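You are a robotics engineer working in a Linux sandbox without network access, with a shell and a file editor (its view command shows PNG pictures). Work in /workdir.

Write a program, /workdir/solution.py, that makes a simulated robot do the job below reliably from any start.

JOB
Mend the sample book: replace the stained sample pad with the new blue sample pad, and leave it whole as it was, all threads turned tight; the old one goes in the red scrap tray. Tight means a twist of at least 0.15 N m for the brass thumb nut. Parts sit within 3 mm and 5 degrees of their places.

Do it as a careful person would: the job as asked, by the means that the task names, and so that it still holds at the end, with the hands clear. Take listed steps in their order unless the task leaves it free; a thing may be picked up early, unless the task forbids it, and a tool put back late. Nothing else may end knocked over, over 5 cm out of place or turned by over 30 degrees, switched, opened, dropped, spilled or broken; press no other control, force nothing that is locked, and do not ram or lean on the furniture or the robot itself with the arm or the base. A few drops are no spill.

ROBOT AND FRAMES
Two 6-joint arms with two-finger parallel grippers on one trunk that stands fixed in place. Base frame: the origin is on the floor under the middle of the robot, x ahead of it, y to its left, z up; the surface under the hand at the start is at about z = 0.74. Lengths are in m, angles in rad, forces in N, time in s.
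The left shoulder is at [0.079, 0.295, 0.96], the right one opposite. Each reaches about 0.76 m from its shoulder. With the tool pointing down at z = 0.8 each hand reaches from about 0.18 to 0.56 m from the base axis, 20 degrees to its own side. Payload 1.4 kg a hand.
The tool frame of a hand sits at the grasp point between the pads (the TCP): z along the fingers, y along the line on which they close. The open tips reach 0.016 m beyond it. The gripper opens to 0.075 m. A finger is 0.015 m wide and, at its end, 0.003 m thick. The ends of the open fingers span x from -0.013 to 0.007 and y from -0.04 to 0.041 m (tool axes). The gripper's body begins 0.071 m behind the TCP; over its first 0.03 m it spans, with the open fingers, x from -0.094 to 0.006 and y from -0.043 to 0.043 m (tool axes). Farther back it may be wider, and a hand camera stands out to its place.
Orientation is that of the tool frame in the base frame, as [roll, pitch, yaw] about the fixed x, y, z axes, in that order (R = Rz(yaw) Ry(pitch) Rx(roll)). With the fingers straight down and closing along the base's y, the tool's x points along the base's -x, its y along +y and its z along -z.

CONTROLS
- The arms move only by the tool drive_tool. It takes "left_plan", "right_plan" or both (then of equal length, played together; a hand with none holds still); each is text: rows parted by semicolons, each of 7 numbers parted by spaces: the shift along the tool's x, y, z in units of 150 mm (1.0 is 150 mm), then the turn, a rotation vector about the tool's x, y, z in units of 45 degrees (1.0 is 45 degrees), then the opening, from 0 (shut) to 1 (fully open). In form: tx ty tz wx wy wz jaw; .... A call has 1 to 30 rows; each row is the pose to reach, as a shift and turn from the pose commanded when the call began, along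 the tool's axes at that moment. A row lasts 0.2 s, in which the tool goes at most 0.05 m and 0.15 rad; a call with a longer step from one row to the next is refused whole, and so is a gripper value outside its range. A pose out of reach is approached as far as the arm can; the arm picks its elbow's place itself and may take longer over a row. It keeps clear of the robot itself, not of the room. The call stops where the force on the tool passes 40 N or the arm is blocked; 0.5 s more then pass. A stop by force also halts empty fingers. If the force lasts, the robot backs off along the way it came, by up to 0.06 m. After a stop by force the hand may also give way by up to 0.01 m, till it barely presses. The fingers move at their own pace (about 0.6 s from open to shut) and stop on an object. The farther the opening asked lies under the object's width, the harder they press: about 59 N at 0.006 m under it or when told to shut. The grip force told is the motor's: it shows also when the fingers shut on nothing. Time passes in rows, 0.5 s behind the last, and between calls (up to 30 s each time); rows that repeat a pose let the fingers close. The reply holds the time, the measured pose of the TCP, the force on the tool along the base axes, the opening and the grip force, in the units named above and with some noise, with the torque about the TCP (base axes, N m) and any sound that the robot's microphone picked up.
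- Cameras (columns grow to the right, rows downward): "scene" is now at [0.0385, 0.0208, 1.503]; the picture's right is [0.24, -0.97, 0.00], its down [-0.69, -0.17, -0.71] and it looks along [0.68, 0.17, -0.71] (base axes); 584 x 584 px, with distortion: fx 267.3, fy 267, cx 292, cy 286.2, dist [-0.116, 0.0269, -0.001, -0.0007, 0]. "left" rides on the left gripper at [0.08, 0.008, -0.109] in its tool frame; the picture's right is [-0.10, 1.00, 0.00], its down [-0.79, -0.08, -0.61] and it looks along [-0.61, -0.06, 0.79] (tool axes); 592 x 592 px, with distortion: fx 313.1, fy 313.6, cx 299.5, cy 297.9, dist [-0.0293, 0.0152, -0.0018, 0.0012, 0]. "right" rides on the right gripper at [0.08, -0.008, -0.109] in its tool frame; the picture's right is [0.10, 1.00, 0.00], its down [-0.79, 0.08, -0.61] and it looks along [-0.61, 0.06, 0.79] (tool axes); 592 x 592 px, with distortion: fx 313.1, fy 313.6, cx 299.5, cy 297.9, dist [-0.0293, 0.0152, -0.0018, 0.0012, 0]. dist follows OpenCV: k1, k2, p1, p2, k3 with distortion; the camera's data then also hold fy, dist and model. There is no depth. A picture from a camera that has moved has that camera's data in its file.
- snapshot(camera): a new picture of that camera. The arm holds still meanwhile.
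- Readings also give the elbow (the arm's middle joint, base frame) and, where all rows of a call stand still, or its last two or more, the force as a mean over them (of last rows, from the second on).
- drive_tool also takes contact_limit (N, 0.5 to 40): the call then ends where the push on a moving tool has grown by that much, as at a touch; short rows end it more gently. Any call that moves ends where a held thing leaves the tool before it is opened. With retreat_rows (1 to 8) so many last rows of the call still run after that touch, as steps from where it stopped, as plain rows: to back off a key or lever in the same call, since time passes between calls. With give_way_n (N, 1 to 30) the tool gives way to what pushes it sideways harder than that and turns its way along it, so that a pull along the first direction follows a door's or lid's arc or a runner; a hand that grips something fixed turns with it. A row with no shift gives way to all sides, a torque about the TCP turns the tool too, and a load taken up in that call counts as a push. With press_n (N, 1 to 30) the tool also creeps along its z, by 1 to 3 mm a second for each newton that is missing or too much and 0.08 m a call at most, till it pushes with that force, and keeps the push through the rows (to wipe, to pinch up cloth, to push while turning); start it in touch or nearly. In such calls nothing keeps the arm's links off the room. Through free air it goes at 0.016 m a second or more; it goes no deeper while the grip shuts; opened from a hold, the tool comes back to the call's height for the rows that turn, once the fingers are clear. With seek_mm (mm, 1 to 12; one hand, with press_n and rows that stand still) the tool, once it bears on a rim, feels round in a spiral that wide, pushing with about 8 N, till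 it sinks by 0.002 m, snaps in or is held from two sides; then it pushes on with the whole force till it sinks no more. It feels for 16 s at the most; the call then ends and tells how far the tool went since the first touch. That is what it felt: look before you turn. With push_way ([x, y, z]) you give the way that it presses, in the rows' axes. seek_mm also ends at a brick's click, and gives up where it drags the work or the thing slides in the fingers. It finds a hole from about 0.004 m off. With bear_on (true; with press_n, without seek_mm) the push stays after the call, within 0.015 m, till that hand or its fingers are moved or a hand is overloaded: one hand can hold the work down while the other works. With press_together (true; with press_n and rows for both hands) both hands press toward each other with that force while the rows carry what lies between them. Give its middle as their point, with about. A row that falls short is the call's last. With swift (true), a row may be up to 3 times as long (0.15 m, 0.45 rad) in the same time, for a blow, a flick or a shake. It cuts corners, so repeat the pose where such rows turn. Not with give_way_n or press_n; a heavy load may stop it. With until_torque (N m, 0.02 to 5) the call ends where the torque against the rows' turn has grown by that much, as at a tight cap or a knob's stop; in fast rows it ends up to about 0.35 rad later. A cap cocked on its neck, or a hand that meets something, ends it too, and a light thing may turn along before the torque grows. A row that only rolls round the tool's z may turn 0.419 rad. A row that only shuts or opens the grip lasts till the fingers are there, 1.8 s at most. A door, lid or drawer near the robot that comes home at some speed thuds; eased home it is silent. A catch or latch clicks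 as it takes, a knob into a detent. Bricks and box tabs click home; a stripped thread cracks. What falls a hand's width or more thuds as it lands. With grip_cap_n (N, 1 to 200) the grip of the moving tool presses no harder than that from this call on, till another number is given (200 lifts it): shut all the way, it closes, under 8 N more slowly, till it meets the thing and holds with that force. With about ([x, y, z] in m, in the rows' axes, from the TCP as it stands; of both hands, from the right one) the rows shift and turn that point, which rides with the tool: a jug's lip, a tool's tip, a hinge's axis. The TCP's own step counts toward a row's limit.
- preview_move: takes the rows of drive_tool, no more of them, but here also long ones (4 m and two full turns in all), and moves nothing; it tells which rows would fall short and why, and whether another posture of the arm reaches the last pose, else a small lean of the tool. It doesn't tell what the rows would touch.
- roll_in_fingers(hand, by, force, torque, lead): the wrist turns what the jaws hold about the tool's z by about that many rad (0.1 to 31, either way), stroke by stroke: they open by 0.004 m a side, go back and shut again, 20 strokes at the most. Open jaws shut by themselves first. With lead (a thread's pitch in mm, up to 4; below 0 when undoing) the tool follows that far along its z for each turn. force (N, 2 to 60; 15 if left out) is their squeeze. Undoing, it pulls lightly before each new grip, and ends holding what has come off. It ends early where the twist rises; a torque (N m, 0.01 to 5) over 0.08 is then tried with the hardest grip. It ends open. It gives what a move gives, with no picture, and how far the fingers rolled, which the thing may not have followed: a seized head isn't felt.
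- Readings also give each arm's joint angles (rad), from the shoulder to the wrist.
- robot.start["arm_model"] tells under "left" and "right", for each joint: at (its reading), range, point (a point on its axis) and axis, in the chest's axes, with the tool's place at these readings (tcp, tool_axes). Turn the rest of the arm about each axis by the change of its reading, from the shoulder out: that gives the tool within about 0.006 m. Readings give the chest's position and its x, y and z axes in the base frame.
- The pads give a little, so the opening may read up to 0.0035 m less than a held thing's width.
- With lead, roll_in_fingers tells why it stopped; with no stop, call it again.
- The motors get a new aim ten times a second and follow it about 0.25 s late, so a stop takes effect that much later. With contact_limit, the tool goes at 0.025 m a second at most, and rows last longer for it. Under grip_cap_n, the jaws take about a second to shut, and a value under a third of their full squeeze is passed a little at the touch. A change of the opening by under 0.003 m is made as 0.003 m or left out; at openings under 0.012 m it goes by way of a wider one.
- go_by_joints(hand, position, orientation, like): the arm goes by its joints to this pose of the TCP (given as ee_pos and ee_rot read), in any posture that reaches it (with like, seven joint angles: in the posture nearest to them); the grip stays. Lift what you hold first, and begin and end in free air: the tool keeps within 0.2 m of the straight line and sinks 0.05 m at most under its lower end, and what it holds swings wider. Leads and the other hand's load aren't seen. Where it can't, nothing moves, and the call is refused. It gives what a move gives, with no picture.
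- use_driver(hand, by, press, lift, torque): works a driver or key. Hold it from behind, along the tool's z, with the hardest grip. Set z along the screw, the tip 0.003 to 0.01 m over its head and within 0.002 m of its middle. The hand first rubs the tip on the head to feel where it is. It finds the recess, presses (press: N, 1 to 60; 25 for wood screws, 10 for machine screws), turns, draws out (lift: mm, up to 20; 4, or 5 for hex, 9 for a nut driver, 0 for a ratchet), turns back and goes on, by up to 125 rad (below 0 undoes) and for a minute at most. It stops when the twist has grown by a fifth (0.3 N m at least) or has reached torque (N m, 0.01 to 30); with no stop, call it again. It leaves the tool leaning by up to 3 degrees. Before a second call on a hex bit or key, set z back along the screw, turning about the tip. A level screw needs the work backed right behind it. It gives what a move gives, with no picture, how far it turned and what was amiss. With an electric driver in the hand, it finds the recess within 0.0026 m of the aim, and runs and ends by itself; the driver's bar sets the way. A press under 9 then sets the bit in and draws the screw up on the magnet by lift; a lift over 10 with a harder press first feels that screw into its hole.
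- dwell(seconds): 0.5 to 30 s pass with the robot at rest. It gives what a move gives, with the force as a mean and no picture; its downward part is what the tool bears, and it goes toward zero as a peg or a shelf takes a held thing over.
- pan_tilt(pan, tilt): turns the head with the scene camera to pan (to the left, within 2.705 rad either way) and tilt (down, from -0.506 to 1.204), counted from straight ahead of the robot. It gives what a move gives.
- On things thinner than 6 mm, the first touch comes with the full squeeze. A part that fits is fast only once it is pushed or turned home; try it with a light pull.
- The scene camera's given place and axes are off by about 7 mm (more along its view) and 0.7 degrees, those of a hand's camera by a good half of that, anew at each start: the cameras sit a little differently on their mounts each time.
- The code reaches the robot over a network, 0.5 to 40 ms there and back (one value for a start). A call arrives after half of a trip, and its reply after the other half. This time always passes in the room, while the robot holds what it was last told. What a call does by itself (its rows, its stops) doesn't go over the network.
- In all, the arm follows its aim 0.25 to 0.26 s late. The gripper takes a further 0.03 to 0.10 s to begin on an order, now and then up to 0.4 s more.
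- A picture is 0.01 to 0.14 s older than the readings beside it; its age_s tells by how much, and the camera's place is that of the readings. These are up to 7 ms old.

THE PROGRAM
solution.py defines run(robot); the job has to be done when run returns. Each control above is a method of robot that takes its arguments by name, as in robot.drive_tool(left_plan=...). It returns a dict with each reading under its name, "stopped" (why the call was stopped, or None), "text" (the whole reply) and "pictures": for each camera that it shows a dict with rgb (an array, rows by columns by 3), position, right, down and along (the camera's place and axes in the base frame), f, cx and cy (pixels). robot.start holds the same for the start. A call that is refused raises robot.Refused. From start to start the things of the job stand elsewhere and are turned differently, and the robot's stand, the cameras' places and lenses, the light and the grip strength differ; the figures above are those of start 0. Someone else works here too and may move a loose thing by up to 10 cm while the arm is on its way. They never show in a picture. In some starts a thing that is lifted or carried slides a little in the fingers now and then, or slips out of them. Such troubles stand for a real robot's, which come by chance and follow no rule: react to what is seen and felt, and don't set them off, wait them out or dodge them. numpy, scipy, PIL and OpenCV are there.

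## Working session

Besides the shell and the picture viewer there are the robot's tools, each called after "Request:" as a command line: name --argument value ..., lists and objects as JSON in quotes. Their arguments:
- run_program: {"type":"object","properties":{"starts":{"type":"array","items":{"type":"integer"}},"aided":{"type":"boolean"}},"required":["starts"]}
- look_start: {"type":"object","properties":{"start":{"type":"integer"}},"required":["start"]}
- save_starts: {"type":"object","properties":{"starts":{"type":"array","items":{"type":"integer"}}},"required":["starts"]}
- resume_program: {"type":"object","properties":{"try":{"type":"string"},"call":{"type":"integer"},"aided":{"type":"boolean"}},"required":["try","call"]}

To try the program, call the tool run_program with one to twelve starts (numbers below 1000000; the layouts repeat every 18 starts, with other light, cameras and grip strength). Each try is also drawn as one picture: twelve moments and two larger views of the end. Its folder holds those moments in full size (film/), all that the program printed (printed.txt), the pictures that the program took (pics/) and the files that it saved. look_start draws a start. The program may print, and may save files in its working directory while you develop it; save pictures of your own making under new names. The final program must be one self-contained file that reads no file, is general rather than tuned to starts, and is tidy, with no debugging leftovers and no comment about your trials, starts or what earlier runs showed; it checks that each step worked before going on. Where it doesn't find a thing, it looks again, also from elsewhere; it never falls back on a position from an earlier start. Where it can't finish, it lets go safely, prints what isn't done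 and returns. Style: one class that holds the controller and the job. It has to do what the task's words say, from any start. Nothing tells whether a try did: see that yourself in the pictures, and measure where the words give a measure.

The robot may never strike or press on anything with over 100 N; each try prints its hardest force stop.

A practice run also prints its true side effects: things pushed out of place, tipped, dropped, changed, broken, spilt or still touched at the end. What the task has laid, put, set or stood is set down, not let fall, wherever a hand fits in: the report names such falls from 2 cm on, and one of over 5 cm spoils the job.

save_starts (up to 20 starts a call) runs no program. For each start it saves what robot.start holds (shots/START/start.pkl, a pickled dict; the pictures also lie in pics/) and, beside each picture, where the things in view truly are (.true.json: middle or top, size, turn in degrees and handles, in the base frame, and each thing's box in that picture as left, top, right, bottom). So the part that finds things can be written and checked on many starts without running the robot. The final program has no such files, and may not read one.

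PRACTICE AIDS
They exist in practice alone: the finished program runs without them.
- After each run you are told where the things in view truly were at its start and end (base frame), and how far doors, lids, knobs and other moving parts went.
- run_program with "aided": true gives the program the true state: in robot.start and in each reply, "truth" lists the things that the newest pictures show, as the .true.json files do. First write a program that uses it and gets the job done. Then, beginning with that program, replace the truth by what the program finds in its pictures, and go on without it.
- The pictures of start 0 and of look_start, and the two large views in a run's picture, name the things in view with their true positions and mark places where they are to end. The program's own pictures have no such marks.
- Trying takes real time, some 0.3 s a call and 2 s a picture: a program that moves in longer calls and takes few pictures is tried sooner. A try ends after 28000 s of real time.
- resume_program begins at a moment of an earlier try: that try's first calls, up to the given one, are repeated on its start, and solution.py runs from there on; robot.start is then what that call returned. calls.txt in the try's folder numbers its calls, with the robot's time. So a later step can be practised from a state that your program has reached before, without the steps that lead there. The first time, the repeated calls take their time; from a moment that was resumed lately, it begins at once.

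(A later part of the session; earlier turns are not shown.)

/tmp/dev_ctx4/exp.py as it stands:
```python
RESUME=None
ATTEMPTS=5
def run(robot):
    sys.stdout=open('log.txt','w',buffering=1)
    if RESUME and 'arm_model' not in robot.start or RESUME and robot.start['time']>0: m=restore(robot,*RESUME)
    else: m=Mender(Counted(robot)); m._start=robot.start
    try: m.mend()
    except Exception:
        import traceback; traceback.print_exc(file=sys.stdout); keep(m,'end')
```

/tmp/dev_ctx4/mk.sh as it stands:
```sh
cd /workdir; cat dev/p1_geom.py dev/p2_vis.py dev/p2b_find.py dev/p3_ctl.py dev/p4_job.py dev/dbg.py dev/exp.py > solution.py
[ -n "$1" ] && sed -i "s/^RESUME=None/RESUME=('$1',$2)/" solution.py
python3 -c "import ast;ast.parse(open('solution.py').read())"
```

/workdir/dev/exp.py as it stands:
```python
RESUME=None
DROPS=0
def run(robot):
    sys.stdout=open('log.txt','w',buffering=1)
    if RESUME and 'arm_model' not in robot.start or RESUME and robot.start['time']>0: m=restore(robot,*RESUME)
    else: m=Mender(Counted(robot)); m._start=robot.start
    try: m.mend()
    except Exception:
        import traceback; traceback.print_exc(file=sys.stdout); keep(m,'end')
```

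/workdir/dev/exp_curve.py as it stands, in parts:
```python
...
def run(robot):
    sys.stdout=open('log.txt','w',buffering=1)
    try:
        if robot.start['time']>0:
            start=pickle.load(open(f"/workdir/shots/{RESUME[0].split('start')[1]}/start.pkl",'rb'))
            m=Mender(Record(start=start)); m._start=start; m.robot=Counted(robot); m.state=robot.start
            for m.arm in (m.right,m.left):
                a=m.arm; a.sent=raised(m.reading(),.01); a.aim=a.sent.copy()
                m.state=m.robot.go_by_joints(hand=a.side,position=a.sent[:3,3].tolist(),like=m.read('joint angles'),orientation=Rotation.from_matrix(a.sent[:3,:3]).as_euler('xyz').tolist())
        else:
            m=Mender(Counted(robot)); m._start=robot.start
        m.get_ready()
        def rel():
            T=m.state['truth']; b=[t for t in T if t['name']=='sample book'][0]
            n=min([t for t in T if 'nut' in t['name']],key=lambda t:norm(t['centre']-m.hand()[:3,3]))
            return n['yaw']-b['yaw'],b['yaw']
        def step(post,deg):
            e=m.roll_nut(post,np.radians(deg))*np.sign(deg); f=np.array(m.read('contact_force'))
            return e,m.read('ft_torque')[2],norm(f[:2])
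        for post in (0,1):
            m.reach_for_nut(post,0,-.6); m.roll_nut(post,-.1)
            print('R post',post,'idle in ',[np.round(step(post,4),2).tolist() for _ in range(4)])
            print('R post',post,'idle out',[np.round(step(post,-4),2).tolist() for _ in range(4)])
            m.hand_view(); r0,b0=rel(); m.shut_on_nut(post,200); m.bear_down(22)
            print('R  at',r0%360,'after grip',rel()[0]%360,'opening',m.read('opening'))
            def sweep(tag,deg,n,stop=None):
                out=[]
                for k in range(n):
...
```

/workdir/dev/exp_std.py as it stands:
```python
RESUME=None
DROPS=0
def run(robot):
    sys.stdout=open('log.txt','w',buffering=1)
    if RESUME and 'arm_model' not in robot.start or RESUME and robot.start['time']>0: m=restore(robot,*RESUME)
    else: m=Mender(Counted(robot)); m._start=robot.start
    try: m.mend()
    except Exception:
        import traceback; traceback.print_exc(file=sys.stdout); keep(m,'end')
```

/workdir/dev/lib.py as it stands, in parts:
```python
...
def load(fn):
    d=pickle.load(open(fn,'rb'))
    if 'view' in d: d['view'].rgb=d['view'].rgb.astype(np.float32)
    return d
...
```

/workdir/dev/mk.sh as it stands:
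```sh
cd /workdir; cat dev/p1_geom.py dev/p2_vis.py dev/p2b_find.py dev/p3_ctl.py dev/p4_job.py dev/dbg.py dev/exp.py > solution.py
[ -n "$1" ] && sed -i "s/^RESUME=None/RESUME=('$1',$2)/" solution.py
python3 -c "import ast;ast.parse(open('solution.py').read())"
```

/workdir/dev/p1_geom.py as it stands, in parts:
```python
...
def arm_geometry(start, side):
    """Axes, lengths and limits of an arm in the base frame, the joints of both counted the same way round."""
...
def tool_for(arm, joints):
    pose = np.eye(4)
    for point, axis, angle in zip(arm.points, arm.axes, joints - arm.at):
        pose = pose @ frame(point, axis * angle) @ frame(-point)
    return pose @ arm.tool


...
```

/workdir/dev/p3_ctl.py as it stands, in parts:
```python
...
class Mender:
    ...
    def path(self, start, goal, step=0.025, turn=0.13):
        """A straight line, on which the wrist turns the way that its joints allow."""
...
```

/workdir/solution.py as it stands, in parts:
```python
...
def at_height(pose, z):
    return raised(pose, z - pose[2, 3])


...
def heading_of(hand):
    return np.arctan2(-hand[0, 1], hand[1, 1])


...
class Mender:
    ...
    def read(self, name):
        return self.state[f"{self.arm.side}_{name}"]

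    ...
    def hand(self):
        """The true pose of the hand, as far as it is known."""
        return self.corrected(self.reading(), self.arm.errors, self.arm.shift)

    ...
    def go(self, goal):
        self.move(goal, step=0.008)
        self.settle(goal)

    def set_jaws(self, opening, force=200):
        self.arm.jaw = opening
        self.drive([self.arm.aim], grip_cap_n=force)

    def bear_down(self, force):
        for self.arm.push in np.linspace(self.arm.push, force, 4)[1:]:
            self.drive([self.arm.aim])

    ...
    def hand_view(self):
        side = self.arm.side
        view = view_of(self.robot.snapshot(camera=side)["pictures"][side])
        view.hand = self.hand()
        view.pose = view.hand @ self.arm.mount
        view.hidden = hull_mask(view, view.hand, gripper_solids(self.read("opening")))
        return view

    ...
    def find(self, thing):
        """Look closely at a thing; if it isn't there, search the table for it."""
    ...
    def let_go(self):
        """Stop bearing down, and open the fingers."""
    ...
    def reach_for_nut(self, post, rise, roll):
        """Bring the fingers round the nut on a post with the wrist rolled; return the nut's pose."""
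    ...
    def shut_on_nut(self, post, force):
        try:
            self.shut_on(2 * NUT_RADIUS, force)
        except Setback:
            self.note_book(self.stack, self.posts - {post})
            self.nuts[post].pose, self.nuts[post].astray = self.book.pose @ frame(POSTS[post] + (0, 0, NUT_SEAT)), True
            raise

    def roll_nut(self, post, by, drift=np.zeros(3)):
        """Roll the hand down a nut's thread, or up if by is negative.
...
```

```bash
cd /workdir; for r in 043_start301 044_start301 045_start301 046_start301; do echo $r; grep -E "^   (shut|open)" runs/$r/log.txt | cut -c1-190 | tail -8; done
```

```text
043_start301
   shut t1799 [523.5  98.6 789. ] e [2.  0.3 2.6] 0.3 Fz 1.4 Tz 0.06 o 0.0573 32.7   blue  [521, 99, 778] -124 0 | sampl [520, 99, 770] -124 0
   open t1809 [366.3 161.7 788.4] e [-1.8  0.3 -2.4] -0.1 Fz -0.5 Tz -0.05 o 0.0749 0.0   blue  [365, 161, 778] -114 0 | sampl [365, 161, 770] -114 0
   shut t1853 [361.6 104.7 819.3] e [ 0.6 -0.9  0.9] -0.1 Fz 0.9 Tz 0.0 o 0.023 54.9   brass [359, 108, 799] -12 0 | sampl [365, 161, 770] -114 0
   open t1868 [362.  105.2 817.7] e [ 0.9 -0.4 -0.8] -0.9 Fz -0.7 Tz -0.1 o 0.0441 0.1   brass [359, 109, 799] 1 0 | sampl [364, 161, 770] -114 0
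   open t1872 [367.1 158.7 873.2] e [ 0.9  0.4 -2.8] -0.3 Fz -1.2 Tz 0.02 o 0.0749 0.0   front [365, 161, 788] -114 0 | sampl [364, 161, 770] -114 0
   shut t1882 [400.1 199.1 811.9] e [ 0.7 -1.   0.6] -0.3 Fz 0.7 Tz -0.05 o 0.0238 55.5   brass [398, 200, 799] 46 0 | sampl [364, 160, 770] -114 0
   open t1898 [400.2 199.7 810.1] e [ 0.8 -0.5 -1.2] -0.7 Fz 1.0 Tz -0.07 o 0.0445 0.0   brass [398, 200, 799] 61 0 | sampl [364, 160, 770] -113 0
   open t1901 [363.8 161.3 872.3] e [-1.   1.  -2.5] -0.0 Fz -0.5 Tz -0.01 o 0.0745 0.1   front [364, 161, 788] -113 0 | sampl [364, 160, 770] -113 0
044_start301
   shut t1806 [521.7  96.6 791.1] e [-0.1  0.4 -2.7] 0.1 Fz -0.5 Tz -0.01 o 0.0573 33.1   blue  [520, 99, 778] -124 0 | sampl [520, 99, 770] -124 0
   open t1815 [365.8 161.  789. ] e [-1.8  0.4 -3.3] -0.0 Fz -0.9 Tz -0.03 o 0.0749 0.1   blue  [365, 162, 778] -114 0 | sampl [365, 162, 770] -114 0
   shut t1854 [401.4 199.4 810.8] e [0.4 0.1 1. ] -0.2 Fz -0.1 Tz -0.05 o 0.0238 55.0   brass [399, 200, 799] 45 0 | sampl [364, 161, 770] -114 0
   open t1869 [401.7 201.6 810.3] e [0.6 2.3 0.5] -0.4 Fz 0.0 Tz -0.05 o 0.0449 0.0   brass [397, 198, 799] 64 0 | sampl [362, 158, 770] -114 0
   open t1872 [367.  163.2 873.1] e [ 1.4  1.5 -2.1] 0.1 Fz 0.4 Tz -0.04 o 0.0749 0.1   front [363, 159, 788] -114 0 | sampl [362, 158, 770] -114 0
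   shut t1883 [357.3 104.4 812.7] e [ 0.4 -0.6  0.3] -0.0 Fz -0.3 Tz -0.01 o 0.0234 55.1   brass [356, 106, 799] -12 0 | sampl [362, 158, 770] -114 0
   open t1899 [357.7 105.2 811.6] e [ 0.8  0.1 -0.8] -0.6 Fz 0.9 Tz -0.08 o 0.0441 0.0   brass [356, 106, 799] 4 0 | sampl [361, 158, 770] -114 0
   open t1902 [365.3 155.2 872.4] e [ 1.4 -1.  -3.6] -0.1 Fz -0.7 Tz -0.01 o 0.0749 0.1   front [362, 158, 788] -114 0 | sampl [361, 158, 770] -114 0
045_start301
   shut t1803 [521.7  96.5 789.4] e [ 0.6  0.  -1.2] 0.1 Fz -0.5 Tz 0.01 o 0.0573 33.5   blue  [520, 99, 778] -124 0 | sampl [520, 99, 770] -124 0
   open t1813 [364.6 160.4 789.1] e [-2.7 -0.1 -2.8] -0.3 Fz -1.6 Tz 0.01 o 0.0749 0.1   blue  [364, 161, 778] -114 0 | sampl [363, 161, 770] -114 0
   shut t1854 [400.3 199.  812.5] e [ 0.3 -0.1  1. ] -0.3 Fz -0.8 Tz -0.04 o 0.0238 55.5   brass [399, 200, 799] 45 0 | sampl [363, 161, 770] -114 0
   open t1896 [400.3 199.  810.1] e [ 0.3 -0.1 -1.4] 0.1 Fz -1.0 Tz 0.04 o 0.0441 0.0   brass [398, 200, 799] 42 0 | sampl [363, 161, 770] -115 0
   open t1899 [366.1 160.1 871.3] e [ 1.6  0.  -3.1] 0.0 Fz -0.8 Tz -0.06 o 0.0749 0.0   front [364, 161, 788] -115 0 | sampl [363, 161, 770] -115 0
   shut t1913 [357.9 105.8 813.7] e [ 1.2 -0.3  1.7] -0.2 Fz 0.6 Tz 0.01 o 0.0234 54.9   brass [356, 109, 799] -12 0 | sampl [363, 161, 770] -115 0
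   open t1949 [358.1 106.3 811.8] e [ 1.4  0.2 -0.2] 0.1 Fz 0.1 Tz 0.03 o 0.0441 0.0   brass [360, 110, 799] -14 0 | sampl [365, 163, 770] -114 0
   open t1953 [365.7 157.4 874. ] e [ 0.9 -0.8 -1.7] -0.2 Fz -0.6 Tz -0.03 o 0.0749 0.0   front [366, 163, 788] -114 0 | sampl [365, 163, 770] -114 0
046_start301
   shut t95 [522.5  97.5 788.7] e [ 0.7 -0.1  2.3] 0.2 Fz 0.3 Tz -0.03 o 0.0573 33.1   stain [521, 100, 778] -124 0 | sampl [521, 100, 770] -124 0
   open t105 [365.8 162.5 787.1] e [-1.8  0.8 -3.5] -0.0 Fz -1.0 Tz 0.01 o 0.0749 0.1   stain [365, 163, 778] -114 0 | sampl [365, 163, 770] -114 0
   shut t146 [401.7 200.3 813.5] e [ 1.1 -0.6  0.8] -0.3 Fz 0.1 Tz -0.05 o 0.0234 54.9   brass [400, 201, 799] -114 0 | sampl [365, 162, 770] -114 0
   open t183 [401.  200.2 810.8] e [ 0.4 -0.7 -1.9] 0.5 Fz 0.4 Tz 0.01 o 0.0441 0.1   brass [399, 201, 799] -117 0 | sampl [364, 162, 770] -114 0
   open t186 [368.3 163.4 872.4] e [ 2.6  1.4 -2.6] -0.2 Fz -0.3 Tz -0.01 o 0.0749 0.0   front [364, 162, 788] -114 0 | sampl [364, 162, 770] -114 0
   shut t199 [358.3 108.6 813.7] e [0.  0.5 0.6] -0.2 Fz -0.8 Tz 0.0 o 0.0234 54.9   brass [357, 110, 799] -115 0 | sampl [364, 162, 770] -115 0
   open t240 [357.9 108.1 811.5] e [-0.3 -0.  -1.7] 0.1 Fz -0.8 Tz -0.02 o 0.0441 0.0   brass [357, 110, 799] -117 0 | sampl [364, 162, 770] -115 0
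   open t244 [364.9 159.6 873.3] e [-0.1 -0.7 -2.5] -0.3 Fz -1.0 Tz -0.04 o 0.0749 0.0   front [364, 162, 788] -115 0 | sampl [364, 162, 770] -115 0
```

```bash
cd /workdir; cat > /tmp/lagz.py <<'E'
import sys,pickle,numpy as np
sys.path.insert(0,'/workdir/dev/old'); import final_v2 as S
start=pickle.load(open('/workdir/shots/301/start.pkl','rb')); arm=S.arm_geometry(start,'left')
for run in sys.argv[1:]:
    L=np.loadtxt(f'/workdir/runs/{run}/lag.txt'); print(run); prev=False; out=[]
    for r in L:
        T=S.tool_for(arm,r[7:13]); push=r[15]>8
        if push or prev: out.append(f'{T[2,3]*1e3:.1f}({r[15]:.0f})')
        else: out=[f'{T[2,3]*1e3:.1f}']
        if prev and not push: print(int(r[0]),' '.join(out)); print()
        prev=push
E
python3 /tmp/lagz.py 043_start301 044_start301 045_start301 046_start301; ls runs/041_start301/pics | tail -50 | tr '\n' ' '
```

```text
043_start301
113 817.2 816.6(9) 815.7(18) 814.8(24) 813.8(26) 814.3(23) 813.9(24) 813.6(24) 813.2(24) 813.2(24) 813.0(24) 813.1(23) 813.1(25) 812.8(24) 812.8(24) 813.0(25) 813.0(24) 812.9(22) 813.8(14) 814.5(5)

148 809.8 808.8(11) 808.2(17) 807.4(25) 807.2(25) 806.6(24) 806.1(24) 805.8(24) 805.4(23) 805.4(24) 805.3(24) 805.3(24) 805.3(23) 805.3(24) 805.3(23) 805.2(24) 805.2(22) 805.2(24) 806.2(13) 807.1(6)

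044_start301
113 808.6 807.5(10) 806.9(18) 806.0(26) 805.6(24) 805.6(25) 805.1(24) 805.1(24) 805.2(24) 805.2(25) 805.2(24) 805.2(25) 805.1(24) 805.1(24) 805.3(24) 805.3(25) 805.4(24) 805.2(25) 806.0(16) 807.2(6)

149 810.5 809.5(9) 808.8(17) 808.0(24) 807.8(24) 807.5(23) 807.3(24) 807.1(23) 806.8(24) 806.7(25) 806.7(24) 806.6(25) 806.7(24) 806.6(24) 806.6(24) 806.5(24) 806.6(24) 806.8(25) 807.5(14) 808.3(5)

045_start301
153 809.4 809.0(14) 808.0(22) 808.1(21) 807.8(21) 807.6(21) 807.3(20) 807.1(20) 806.7(20) 806.3(20) 805.9(20) 805.7(19) 805.6(19) 805.8(19) 805.9(19) 806.1(16) 806.0(18) 805.7(19) 805.8(18) 805.8(19) 805.9(19) 805.9(19) 806.0(18) 806.0(19) 805.9(19) 805.7(19) 805.7(20) 805.7(20) 805.8(19) 805.8(19) 805.7(19) 805.5(18) 805.6(19) 805.3(19) 805.4(19) 805.6(19) 805.6(20) 805.5(20) 805.7(19) 805.9(20) 805.7(18) 805.8(19) 805.9(20) 805.8(20) 805.5(21) 805.7(20) 805.6(21) 805.6(20) 805.8(21) 805.4(23) 805.5(20) 805.6(21) 806.6(11) 807.3(4)

222 811.6 810.7(9) 810.1(14) 809.5(22) 809.5(22) 809.4(21) 809.4(20) 809.4(20) 809.4(21) 809.0(20) 808.7(22) 808.5(21) 808.2(21) 808.4(21) 808.1(20) 808.2(21) 808.0(20) 808.0(22) 808.0(19) 807.8(20) 807.8(21) 807.7(20) 807.9(20) 807.6(20) 807.3(20) 807.3(20) 807.2(20) 807.3(21) 807.3(21) 807.2(20) 807.2(20) 807.4(19) 807.2(20) 807.1(20) 807.4(21) 807.3(22) 807.3(20) 807.2(20) 807.3(21) 807.3(21) 807.2(19) 807.1(21) 806.9(20) 807.1(20) 807.0(20) 806.9(21) 807.7(11) 808.1(6)

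046_start301
135 810.4 809.9(15) 809.5(21) 809.5(20) 809.5(22) 809.3(22) 809.2(22) 808.8(21) 808.7(20) 808.5(19) 808.4(18) 808.3(20) 808.1(20) 808.0(22) 808.1(20) 808.2(21) 808.0(21) 808.1(20) 807.9(21) 807.9(20) 807.8(21) 807.9(20) 807.7(20) 807.4(20) 807.5(20) 807.5(20) 807.2(19) 807.2(20) 807.2(20) 807.2(19) 807.2(20) 807.1(20) 807.2(20) 806.9(19) 806.9(20) 807.2(20) 807.1(20) 807.2(20) 807.1(20) 806.9(21) 807.1(20) 806.9(21) 806.6(23) 807.0(19) 806.8(21) 807.6(13) 808.3(6)

209 811.7 810.9(9) 810.1(12) 809.7(21) 809.7(20) 809.5(21) 808.9(21) 808.7(20) 808.5(20) 808.4(20) 808.3(21) 808.3(20) 808.0(20) 807.9(20) 807.9(20) 807.8(19) 807.8(18) 807.6(18) 807.6(19) 807.8(19) 807.7(20) 807.9(19) 807.9(20) 807.6(20) 807.6(19) 808.0(20) 807.6(19) 807.7(20) 807.5(19) 807.4(20) 807.5(20) 807.3(20) 807.0(20) 806.8(20) 806.8(19) 806.7(21) 806.9(19) 806.9(19) 806.9(18) 807.2(20) 807.2(19) 807.0(20) 806.9(20) 807.0(20) 807.0(20) 806.9(20) 806.9(18) 806.9(19) 807.1(19) 807.0(20) 807.0(18) 807.0(20) 807.6(12) 808.3(6)

848_left.json 848_left.png 851_left.json 851_left.png 860_left.json 860_left.png 867_left.json 867_left.png 869_left.json 869_left.png 871_left.json 871_left.png 874_left.json 874_left.png 877_left.json 877_left.png 880_left.json 880_left.png 887_left.json 887_left.png 890_left.json 890_left.png 892_left.json 892_left.png 909_left.json 909_left.png 918_left.json 918_left.png 925_left.json 925_left.png 933_left.json 933_left.png 944_left.json 944_left.png 952_left.json 952_left.png 960_left.json 960_left.png 962_left.json 962_left.png 972_left.json 972_left.png 975_left.json 975_left.png 986_left.json 986_left.png 989_left.json 989_left.png 998_left.json 998_left.png 
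```

```bash
cd /workdir; grep -h '!!' runs/04[3-6]*/log.txt | head; python3 - <<'E'
s=open('dev/exp_curve.py').read()
a=s.index("        for post in (0,1):"); b=s.index("    except Exception")
s=s[:a]+'''        def off():
            T=m.state['truth']; n=min([t for t in T if 'nut' in t['name']],key=lambda t:norm(t['centre']-m.hand()[:3,3]))
            return (np.degrees(heading_of(m.hand()))-n['yaw'])%30
        def sweep(post,r0,tag,deg,n,stop=None):
            out=[]
            for k in range(n):
                e,tz,f=step(post,deg); r,b=rel(); d=(r-r0+180)%360-180
                out.append(f"{d:.0f}:{e:.2f}/{tz:.2f}/{m.hand()[2,3]*1e3-800:.1f}")
                if stop is not None and d<=stop: break
            print('R ',tag,' '.join(out),'| book',b)
        for post in (0,1):
            m.reach_for_nut(post,0,-.6); m.go(at_height(m.hand(),.817)); m.hand_view(); r0,b0=rel(); tab=[]
            for k in range(6):
                m.roll_nut(post,np.radians(5)); m.set_jaws(0,15); tab.append((m.read('opening'),round(off()),m.screwed[post])); m.set_jaws(.032)
            print('R post',post,'at',r0%360,'now',rel()[0]%360,[t[:2] for t in tab])
            m.roll_nut(post,min(tab)[2]-m.screwed[post]-.2)
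            print('R  idle',[round(step(post,3.8)[0],2) for _ in range(3)])
            for z in (.817,.809,.817):
                m.go(at_height(m.hand(),z)); m.shut_on_nut(post,200); m.bear_down(18)
                print('R  z',z,'off',round(off()),'opening',m.read('opening'))
                sweep(post,r0,'loosen',-4,11); sweep(post,r0,'tighten',4,14,0)
                m.roll_nut(post,-.02); m.bear_down(0); m.set_jaws(.032)
            m.let_go(); m.find(m.book)
'''+s[b:]
open('dev/exp_curve.py','w').write(s)
E
cp dev/exp_curve.py dev/exp.py; sh dev/mk.sh 041_start301 1188; cp dev/exp_std.py dev/exp.py; sed -n '/def reach_for(/,/def put_aside/p' solution.py
```

```text
    def reach_for(self, thing, grip, width):
        """Come down on a thing, correcting by sight, until it is between the fingers."""
        above = withdrawn(thing.pose @ grip, 0.03)
        if apart(self.arm.aim, above) > 0.012 or norm(twist(inv(self.arm.aim) @ above)[3:]) > 0.3:
            self.travel(above)
        self.arm.jaw = opening_for(width)
        for _ in range(3):
            if tilt_of(thing.pose) < thing.most_tilt and self.in_plain_sight(thing):
                self.track(thing)
            goal = thing.pose @ grip
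            if norm((goal - self.hand())[:3, 3]) < 0.002:
                break
            if (self.hand() - goal)[2, 3] > 0.012:
                self.move(withdrawn(goal, norm((self.arm.aim - goal)[:3, 3])), goal, step=0.008)
            self.settle(goal)
        if (self.hand() - goal)[2, 3] > 0.005 + 0.01 * abs(goal[2, 1]):
            raise Setback(f"the fingers didn't get down to the {thing.name}")

    def shut_on(self, width, force):
        self.set_jaws(0, force)
        if abs(self.read("opening") - width + 0.001) > 0.004:
            raise Setback("the fingers didn't get a proper grip")

    def close_on(self, thing, grip, width, force=200):
        self.reach_for(thing, grip, width)
        self.shut_on(width, force)

    def take_up(self, thing, pose):
        """Count a gripped thing as carried; the fingers have centred it between them."""
        load = inv(self.hand()) @ pose
        load[1, 3] = 0
        self.held, self.load, thing.pose = thing, load, None

    def pick(self, thing, grip):
        """Lift a thing a little, and see that it sits well in the fingers."""
        self.close_on(thing, grip, 2 * thing.size[1])
        place = thing.pose
        self.take_up(thing, place)
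        before = self.load
        self.move(raised(self.arm.aim, 0.018), step=0.006)
        if tilt_of(place) < thing.most_tilt:
            self.view_past_load()
        if tilt_of(place) < 0.1 and (self.load - before)[2, 3] > 0.004:
            self.set_down(place)
            raise Setback(f"the {thing.name} slid toward the fingertips")

    def let_go(self):
        """Stop bearing down, and open the fingers."""
        if self.held:
            self.held.pose, self.held = self.hand() @ self.load, None
        if self.arm.push:
            self.bear_down(0)
        elif (self.hand() - self.arm.aim)[2, 3] > 0.002:
            self.move(at_height(self.arm.aim, self.hand()[2, 3] - 0.001), step=0.005)
        self.set_jaws(opening_for(self.read("opening")))

    def set_down(self, goal, onto=None):
        """Lower the held thing to goal until it bears, and let go; goal moves with the thing onto."""
        thing = self.held
        self.carry(raised(goal @ inv(self.load), 0.04 if onto is self.tray else 0.015))
        if onto:
            relative = inv(onto.pose) @ goal
            self.track(onto, self.view_past_load())
            goal = levelled(onto.pose @ relative)
        pose = goal @ inv(self.load)
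        self.settle(at_height(pose, self.hand()[2, 3]), (0.002, 0.002, 0.005))
        for depth in (0.002, 0.006, 0.01):
            self.move(at_height(shifted(pose, (self.arm.aim - pose)[:3, 3]), pose[2, 3] - depth), step=0.004)
            if (self.hand() - self.arm.aim)[2, 3] > 0.0045:
                break
        self.let_go()
        thing.pose = shifted(goal, (thing.pose - goal)[:3, 3] * (1, 1, 0))
        self.move(raised(self.arm.aim, 0.035), step=0.01)

    def put_aside(self):
```

Request:
resume_program --try "041_start301" --call 1188 --aided true

```text
start 301: the program ran to its end; ended at 2070 s after 360 calls; force stops 0; side effects: none; picture: runs/047_start301/film.png
truly, at the start (base frame, m): sample book middle [0.522, 0.099, 0.77], turned -124.0 degrees; red sample pad middle [0.522, 0.099, 0.754], turned -124.0 degrees; green sample pad middle [0.522, 0.099, 0.766], turned -124.0 degrees; blue sample pad middle [0.645, 0.417, 0.758], turned -173.0 degrees; front cover middle [0.522, 0.099, 0.788], turned -124.0 degrees; brass thumb nut middle [0.563, 0.132, 0.799], turned -124.0 degrees; brass thumb nut middle [0.507, 0.049, 0.799], turned -124.0 degrees; stained sample pad middle [0.522, 0.099, 0.778], turned -124.0 degrees; scrap tray top [0.609, -0.151, 0.744], turned -65.0 degrees; red scrap tray middle [0.609, -0.151, 0.755], turned -65.0 degrees; spare pad board middle [0.59, 0.375, 0.746], turned -96.0 degrees
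truly, at the end (base frame, m): sample book middle [0.349, 0.188, 0.77], turned -137.0 degrees; red sample pad middle [0.349, 0.188, 0.754], turned -136.0 degrees; green sample pad middle [0.349, 0.188, 0.766], turned -136.0 degrees; blue sample pad middle [0.35, 0.188, 0.778], turned -137.0 degrees; front cover middle [0.35, 0.188, 0.788], turned -137.0 degrees; brass thumb nut middle [0.396, 0.21, 0.799], turned 29.0 degrees; brass thumb nut middle [0.324, 0.142, 0.799], turned -37.0 degrees; stained sample pad middle [0.594, -0.126, 0.75], turned -20.0 degrees; scrap tray top [0.609, -0.151, 0.744], turned -65.0 degrees; spare pad board middle [0.59, 0.375, 0.746], turned -96.0 degrees; red scrap tray middle [0.609, -0.151, 0.755], turned -65.0 degrees
```

```bash
cd /workdir; cp dev/old/final_v2.py solution.py; for r in runs/047*; do echo $r; grep "^R\|Error\|Traceback\|!!" $r/log.txt; done
```

```text
runs/047_start301
R post 0 at 160.0 now 160.0 [(0.0234, 19), (0.0238, 15), (0.0238, 10), (0.0242, 5), (0.0242, 1), (0.0242, 24)]
R  idle [np.float64(0.05), np.float64(0.03), np.float64(0.1)]
R  z 0.817 off 20 opening 0.0234
R  loosen 1:-0.34/-0.34/16.0 4:-0.41/-0.30/16.0 8:-0.40/-0.42/15.9 12:-0.34/-0.30/16.0 16:-0.31/-0.39/15.9 21:-0.27/-0.33/16.2 25:-0.26/-0.20/16.0 28:-0.24/-0.21/16.1 32:-0.18/-0.13/16.1 37:-0.14/-0.19/15.7 41:-0.09/-0.11/16.0 | book -114.0
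R  tighten 39:0.09/0.12/16.2 38:0.15/0.03/15.9 35:0.19/0.11/15.5 32:0.22/0.11/15.4 29:0.18/0.17/15.5 26:0.25/0.15/15.2 23:0.30/0.19/15.1 20:0.33/0.21/15.0 16:0.32/0.28/15.0 13:0.40/0.29/14.8 9:0.41/0.42/14.7 6:0.48/0.29/14.7 4:0.44/0.36/14.6 2:0.45/0.33/14.6 | book -118.0
R  z 0.809 off 12 opening 0.023
R  loosen 4:-0.15/-0.08/8.1 8:-0.18/-0.10/7.9 12:-0.23/-0.12/8.0 14:-0.27/-0.15/8.4 19:-0.20/-0.12/8.4 22:-0.24/-0.11/8.4 26:-0.25/-0.16/8.2 30:-0.21/-0.20/8.3 34:-0.21/-0.16/8.2 38:-0.23/-0.20/8.3 42:-0.23/-0.12/8.5 | book -118.0
R  tighten 40:0.09/0.05/8.3 37:0.16/0.13/7.9 33:0.18/0.11/8.0 29:0.18/0.20/8.0 25:0.19/0.10/8.1 21:0.20/0.17/8.0 18:0.21/0.12/8.1 14:0.18/0.12/8.0 10:0.20/0.17/8.2 6:0.20/0.21/8.2 2:0.27/0.11/8.1 -2:0.25/0.14/8.0 | book -119.0
R  z 0.817 off 13 opening 0.023
R  loosen -2:-0.31/-0.36/14.4 -1:-0.48/-0.36/14.5 2:-0.42/-0.38/14.3 6:-0.43/-0.31/14.3 10:-0.37/-0.33/14.3 14:-0.40/-0.27/14.3 19:-0.28/-0.34/14.3 23:-0.31/-0.22/14.3 27:-0.24/-0.20/14.3 31:-0.22/-0.19/14.3 35:-0.18/-0.09/14.2 | book -118.0
R  tighten 34:0.12/0.14/14.5 31:0.20/0.11/14.1 28:0.24/0.16/14.0 24:0.25/0.29/14.3 21:0.32/0.19/13.9 17:0.35/0.24/13.8 14:0.34/0.36/14.1 12:0.45/0.25/13.6 9:0.40/0.28/13.6 7:0.34/0.18/13.5 6:0.42/0.30/13.5 6:0.36/0.28/13.5 6:0.38/0.23/13.4 5:0.43/0.27/13.3 | book -134.0
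R post 1 at 102.0 now 102.0 [(0.0238, 22), (0.0238, 17), (0.0238, 13), (0.0234, 8), (0.0242, 3), (0.0242, 27)]
R  idle [np.float64(0.03), np.float64(0.06), np.float64(0.06)]
R  z 0.817 off 8 opening 0.0234
R  loosen 1:-0.12/-0.15/15.3 1:-0.29/-0.35/15.1 3:-0.34/-0.34/14.7 6:-0.35/-0.36/14.5 9:-0.29/-0.35/14.5 14:-0.25/-0.29/14.7 18:-0.26/-0.25/14.5 22:-0.19/-0.16/14.6 26:-0.17/-0.16/14.6 30:-0.16/-0.08/14.6 34:-0.15/-0.06/14.7 | book -135.0
R  tighten 33:0.13/0.12/14.7 29:0.17/0.05/14.6 26:0.23/0.13/14.5 22:0.20/0.13/14.5 18:0.24/0.23/14.5 15:0.27/0.32/14.3 11:0.27/0.18/14.2 8:0.35/0.19/14.1 6:0.37/0.37/14.0 3:0.39/0.27/13.9 0:0.46/0.33/13.8 | book -136.0
R  z 0.809 off 12 opening 0.023
R  loosen 1:-0.17/-0.10/8.6 5:-0.13/-0.16/8.5 8:-0.19/-0.14/8.5 12:-0.21/-0.16/8.5 17:-0.17/-0.10/8.7 20:-0.20/-0.12/8.8 24:-0.22/-0.16/8.9 28:-0.22/-0.10/8.7 32:-0.20/-0.14/8.6 36:-0.22/-0.16/8.7 40:-0.20/-0.17/8.7 | book -136.0
R  tighten 39:0.12/0.08/8.5 35:0.18/0.17/8.6 31:0.20/0.18/8.9 27:0.22/0.15/8.8 23:0.19/0.21/9.0 19:0.21/0.12/8.7 15:0.20/0.11/8.6 12:0.19/0.18/8.6 8:0.20/0.16/8.5 4:0.21/0.14/8.5 0:0.20/0.11/8.3 | book -137.0
R  z 0.817 off 13 opening 0.023
R  loosen 0:-0.24/-0.19/16.3 2:-0.38/-0.41/16.1 6:-0.35/-0.25/16.3 9:-0.30/-0.31/16.2 13:-0.28/-0.24/16.2 17:-0.25/-0.30/16.3 21:-0.20/-0.23/16.0 26:-0.17/-0.19/16.2 30:-0.17/-0.13/16.0 34:-0.14/-0.11/16.2 38:-0.09/-0.08/16.2 | book -135.0
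R  tighten 36:0.14/0.08/16.2 32:0.13/0.09/15.8 29:0.14/0.09/16.1 25:0.19/0.10/16.1 21:0.24/0.14/16.1 18:0.25/0.25/16.1 14:0.31/0.19/16.0 11:0.34/0.38/16.1 8:0.37/0.24/15.8 5:0.37/0.26/15.9 1:0.38/0.26/15.8 -2:0.43/0.30/15.7 | book -136.0
```

Request:
save_starts --starts '[300,302,303,304,305,306,308,309,310,311]'

```text
shots/300: start.pkl, pics/000_scene.true.json, pics/000_right.true.json, pics/000_left.true.json
shots/302: start.pkl, pics/000_scene.true.json, pics/000_right.true.json, pics/000_left.true.json
shots/303: start.pkl, pics/000_scene.true.json, pics/000_right.true.json, pics/000_left.true.json
shots/304: start.pkl, pics/000_scene.true.json, pics/000_right.true.json, pics/000_left.true.json
shots/305: start.pkl, pics/000_scene.true.json, pics/000_right.true.json, pics/000_left.true.json
shots/306: start.pkl, pics/000_scene.true.json, pics/000_right.true.json, pics/000_left.true.json
shots/308: start.pkl, pics/000_scene.true.json, pics/000_right.true.json, pics/000_left.true.json
shots/309: start.pkl, pics/000_scene.true.json, pics/000_right.true.json, pics/000_left.true.json
shots/310: start.pkl, pics/000_scene.true.json, pics/000_right.true.json, pics/000_left.true.json
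shots/311: start.pkl, pics/000_scene.true.json, pics/000_right.true.json, pics/000_left.true.json
```

```bash
cd /workdir; python3 - <<'E'
import re
ends={}
for s in range(300,312):
    l=open(f'runs/041_start{s}/calls.txt').read().strip().split('\n')[-1].split()
    ends[s]=(int(l[0]),float(l[1]))
print(ends)
s=open('dev/exp_curve.py').read()
s=s.replace('''start=pickle.load(open(f"/workdir/shots/{RESUME[0].split('start')[1]}/start.pkl",'rb'))''',
 f'''ends={ends}; k=min(ends,key=lambda k:abs(ends[k][1]-robot.start['time'])); print('R start',k,robot.start['time'])
            start=pickle.load(open(f"/workdir/shots/{{k}}/start.pkl",'rb'))''')
a=s.index("        for post in (0,1):"); b=s.index("    except Exception")
s=s[:a]+'''        for post in (0,1):
            m.reach_for_nut(post,0,-.6); m.go(at_height(m.hand(),.817)); m.hand_view(); r0,b0=rel()
            m.roll_nut(post,np.radians(off()-13+16))
            idle=np.mean([step(post,-4)[:2] for _ in range(4)][1:],0)
            m.go(at_height(m.hand(),.817)); m.shut_on_nut(post,200); m.bear_down(20)
            print('R post',post,'at',r0%360,'off',round(off()),'opening',m.read('opening'),'idle',idle.round(2))
            sweep(post,r0,'loosen',-2.5,5); sweep(post,r0,'tighten',2.5,7,1)
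            m.roll_nut(post,-.02); m.let_go(); m.find(m.book)
'''+s[b:]
open('dev/exp_check.py','w').write(s)
E
cp dev/exp_check.py dev/exp.py; sh dev/mk.sh; cp dev/exp_std.py dev/exp.py
```

```text
{300: (1171, 1693.8), 301: (1188, 1706.3), 302: (1207, 1687.3), 303: (1071, 1565.9), 304: (1199, 1646.0), 305: (1082, 1585.5), 306: (1165, 1678.5), 307: (1218, 1703.2), 308: (1158, 1648.4), 309: (1043, 1557.7), 310: (1066, 1562.5), 311: (1086, 1572.0)}
```

Request:
resume_program --try "041_start300" --call 1171 --aided true

```text
start 300: the program ran to its end; ended at 1881 s after 145 calls; force stops 0; side effects: none; picture: runs/049_start300/film.png
truly, at the start (base frame, m): sample book middle [0.505, 0.163, 0.77], turned -74.0 degrees; red sample pad middle [0.505, 0.163, 0.754], turned -74.0 degrees; green sample pad middle [0.505, 0.163, 0.766], turned -74.0 degrees; blue sample pad middle [0.599, 0.358, 0.758], turned -93.0 degrees; front cover middle [0.505, 0.163, 0.788], turned -74.0 degrees; brass thumb nut middle [0.506, 0.216, 0.799], turned -74.0 degrees; brass thumb nut middle [0.535, 0.12, 0.799], turned -74.0 degrees; stained sample pad middle [0.505, 0.163, 0.778], turned -74.0 degrees; scrap tray top [0.556, -0.128, 0.744], turned -93.0 degrees; spare pad board middle [0.547, 0.38, 0.746], turned -82.0 degrees; red scrap tray middle [0.556, -0.128, 0.755], turned -93.0 degrees
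truly, at the end (base frame, m): sample book middle [0.388, 0.201, 0.77], turned -107.0 degrees; red sample pad middle [0.388, 0.2, 0.754], turned -107.0 degrees; green sample pad middle [0.388, 0.201, 0.766], turned -107.0 degrees; blue sample pad middle [0.388, 0.2, 0.778], turned -107.0 degrees; front cover middle [0.388, 0.2, 0.788], turned -107.0 degrees; brass thumb nut middle [0.418, 0.244, 0.799], turned 2.0 degrees; brass thumb nut middle [0.389, 0.148, 0.799], turned -6.0 degrees; stained sample pad middle [0.558, -0.131, 0.75], turned -93.0 degrees; scrap tray top [0.556, -0.128, 0.744], turned -93.0 degrees; spare pad board middle [0.547, 0.38, 0.746], turned -82.0 degrees; red scrap tray middle [0.556, -0.128, 0.755], turned -93.0 degrees; sample book leaflet middle [0.81, 0.081, 0.873], turned -105.0 degrees
```

Request:
resume_program --try "041_start302" --call 1207 --aided true

```text
start 302: the program ran to its end; ended at 1890 s after 164 calls; force stops 0; side effects: none; picture: runs/050_start302/film.png
truly, at the start (base frame, m): sample book middle [0.533, 0.109, 0.77], turned -67.0 degrees; red sample pad middle [0.533, 0.109, 0.754], turned -67.0 degrees; green sample pad middle [0.533, 0.109, 0.766], turned -67.0 degrees; blue sample pad middle [0.639, 0.277, 0.758], turned -135.0 degrees; front cover middle [0.533, 0.109, 0.788], turned -67.0 degrees; brass thumb nut middle [0.528, 0.161, 0.799], turned -67.0 degrees; brass thumb nut middle [0.567, 0.069, 0.799], turned -67.0 degrees; stained sample pad middle [0.533, 0.109, 0.778], turned -67.0 degrees; scrap tray top [0.602, -0.127, 0.744], turned -84.0 degrees; red scrap tray middle [0.602, -0.127, 0.755], turned -84.0 degrees; spare pad board middle [0.61, 0.372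, 0.746], turned -79.0 degrees
truly, at the end (base frame, m): sample book middle [0.374, 0.177, 0.77], turned -115.0 degrees; red sample pad middle [0.373, 0.177, 0.754], turned -115.0 degrees; green sample pad middle [0.373, 0.177, 0.766], turned -115.0 degrees; blue sample pad middle [0.373, 0.177, 0.778], turned -115.0 degrees; front cover middle [0.374, 0.177, 0.788], turned -115.0 degrees; brass thumb nut middle [0.409, 0.216, 0.799], turned 41.0 degrees; brass thumb nut middle [0.367, 0.125, 0.799], turned -7.0 degrees; stained sample pad middle [0.595, -0.145, 0.75], turned -98.0 degrees; scrap tray top [0.603, -0.127, 0.744], turned -84.0 degrees; spare pad board middle [0.611, 0.371, 0.746], turned -79.0 degrees; red scrap tray middle [0.603, -0.127, 0.755], turned -84.0 degrees
```

Request:
resume_program --try "041_start303" --call 1071 --aided true

```text
start 303: the program ran to its end; ended at 1758 s after 158 calls; force stops 0; side effects: none; picture: runs/051_start303/film.png
truly, at the start (base frame, m): sample book middle [0.47, 0.135, 0.77], turned -36.0 degrees; red sample pad middle [0.47, 0.135, 0.754], turned -36.0 degrees; green sample pad middle [0.47, 0.135, 0.766], turned -36.0 degrees; blue sample pad middle [0.561, 0.314, 0.758], turned 143.0 degrees; front cover middle [0.47, 0.135, 0.788], turned -36.0 degrees; brass thumb nut middle [0.44, 0.178, 0.799], turned -36.0 degrees; brass thumb nut middle [0.52, 0.118, 0.799], turned -36.0 degrees; stained sample pad middle [0.47, 0.135, 0.778], turned -36.0 degrees; scrap tray top [0.506, -0.126, 0.744], turned -64.0 degrees; red scrap tray middle [0.506, -0.126, 0.755], turned -64.0 degrees; spare pad board middle [0.542, 0.362, 0.746], turned -67.0 degrees
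truly, at the end (base frame, m): sample book middle [0.374, 0.179, 0.77], turned -111.0 degrees; red sample pad middle [0.373, 0.178, 0.754], turned -111.0 degrees; green sample pad middle [0.373, 0.178, 0.766], turned -111.0 degrees; blue sample pad middle [0.374, 0.178, 0.778], turned -111.0 degrees; front cover middle [0.374, 0.178, 0.788], turned -111.0 degrees; brass thumb nut middle [0.406, 0.22, 0.799], turned 44.0 degrees; brass thumb nut middle [0.371, 0.126, 0.799], turned 4.0 degrees; stained sample pad middle [0.508, -0.126, 0.75], turned 116.0 degrees; scrap tray top [0.506, -0.126, 0.744], turned -64.0 degrees; spare pad board middle [0.542, 0.362, 0.746], turned -67.0 degrees; red scrap tray middle [0.506, -0.126, 0.755], turned -64.0 degrees; sample book leaflet middle [0.785, 0.185, 0.873], turned -89.0 degrees
```

```bash
cd /workdir; cp solution.py /tmp/check_build.py; cp dev/old/final_v2.py solution.py; for r in runs/04[89]* runs/05*; do echo $r; grep "^R\|Error\|Traceback\|!!" $r/log.txt; done
```

```text
runs/049_start300
R start 300 1693.8
R post 0 at 108.0 off 13 opening 0.0231 idle [-0.02 -0.07]
R  loosen 0:-0.17/-0.16/12.6 0:-0.34/-0.25/12.3 1:-0.39/-0.44/12.3 3:-0.43/-0.33/12.1 6:-0.38/-0.39/11.9 | book -106.0
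R  tighten 6:-0.02/0.01/12.1 6:0.20/0.28/12.0 6:0.29/0.23/11.5 5:0.42/0.26/11.2 3:0.41/0.33/11.2 1:0.42/0.34/11.2 | book -106.0
R post 1 at 100.0 off 13 opening 0.0231 idle [-0.05 -0.07]
R  loosen 1:-0.18/-0.24/15.4 1:-0.31/-0.21/14.9 2:-0.34/-0.25/15.0 4:-0.34/-0.40/14.9 7:-0.31/-0.24/14.9 | book -106.0
R  tighten 7:0.01/0.14/14.8 7:0.22/0.16/14.7 6:0.30/0.39/14.6 5:0.37/0.23/14.4 3:0.38/0.15/14.4 1:0.44/0.30/14.4 | book -107.0
runs/050_start302
R start 302 1687.3
R post 0 at 155.0 off 13 opening 0.0231 idle [-0.04 -0.05]
R  loosen 0:-0.30/-0.16/12.7 0:-0.36/-0.27/12.4 2:-0.43/-0.30/12.4 3:-0.39/-0.30/12.5 5:-0.38/-0.42/12.4 | book -111.0
R  tighten 5:-0.03/0.10/12.4 5:0.22/0.12/12.2 5:0.35/0.29/12.1 4:0.47/0.39/12.5 3:0.45/0.42/12.5 1:0.51/0.37/12.0 | book -113.0
R post 1 at 106.0 off 14 opening 0.0231 idle [-0.06 -0.07]
R  loosen -1:-0.22/-0.22/13.5 0:-0.36/-0.25/13.0 2:-0.36/-0.26/13.0 4:-0.38/-0.25/12.8 7:-0.31/-0.24/12.8 | book -114.0
R  tighten 7:0.03/-0.01/12.8 7:0.30/0.29/12.6 5:0.34/0.26/12.9 3:0.35/0.22/12.7 1:0.39/0.33/12.7 | book -114.0
runs/051_start303
R start 303 1565.9
R post 0 at 154.0 off 12 opening 0.0231 idle [-0.05 -0.06]
R  loosen 0:-0.21/-0.20/15.8 1:-0.33/-0.25/15.6 2:-0.36/-0.26/15.5 5:-0.38/-0.37/15.6 7:-0.33/-0.24/15.5 | book -110.0
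R  tighten 7:0.03/-0.03/15.6 7:0.29/0.20/15.5 5:0.33/0.19/15.4 3:0.36/0.23/15.4 1:0.42/0.33/15.5 | book -110.0
R post 1 at 115.0 off 13 opening 0.0231 idle [-0.04 -0.06]
R  loosen 1:-0.21/-0.26/16.2 1:-0.32/-0.21/16.0 3:-0.31/-0.25/16.0 6:-0.24/-0.31/15.8 8:-0.28/-0.15/15.9 | book -110.0
R  tighten 8:0.08/-0.08/16.2 7:0.26/0.16/16.0 5:0.27/0.15/16.0 4:0.32/0.21/15.9 2:0.36/0.20/15.8 0:0.44/0.18/15.7 | book -111.0
```

```bash
cd /workdir; md5sum solution.py; python3 dev/lint.py; ls -ld --time-style=full-iso runs/049* runs/05* | cut -c30-; ls runs | grep -c "start4[01][0-9]"
```

```text
6d3d7937a6795e715f740c95dd182d4d  solution.py
unused top ['run']
unused methods []
unused methods ['__init__']
attrs stored never read set()
record kw never read set()
pale_pad_model unused {'eye'}
cover_model unused {'eye'}
block default never used place
grips_round default never used pitches
long lines []
[(1864, '                    print("The sample book is mended.")'), (1867, '                print(f"Setback: {trouble}.")'), (1870, '        print("Not done:", "; ".join(step for step, done in steps.items() if not done) or "the book isn\'t put back")')]
 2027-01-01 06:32:02.466765481 +0000 runs/049_start300
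 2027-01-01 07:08:55.310858815 +0000 runs/050_start302
 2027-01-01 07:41:37.702941585 +0000 runs/051_start303
0
```

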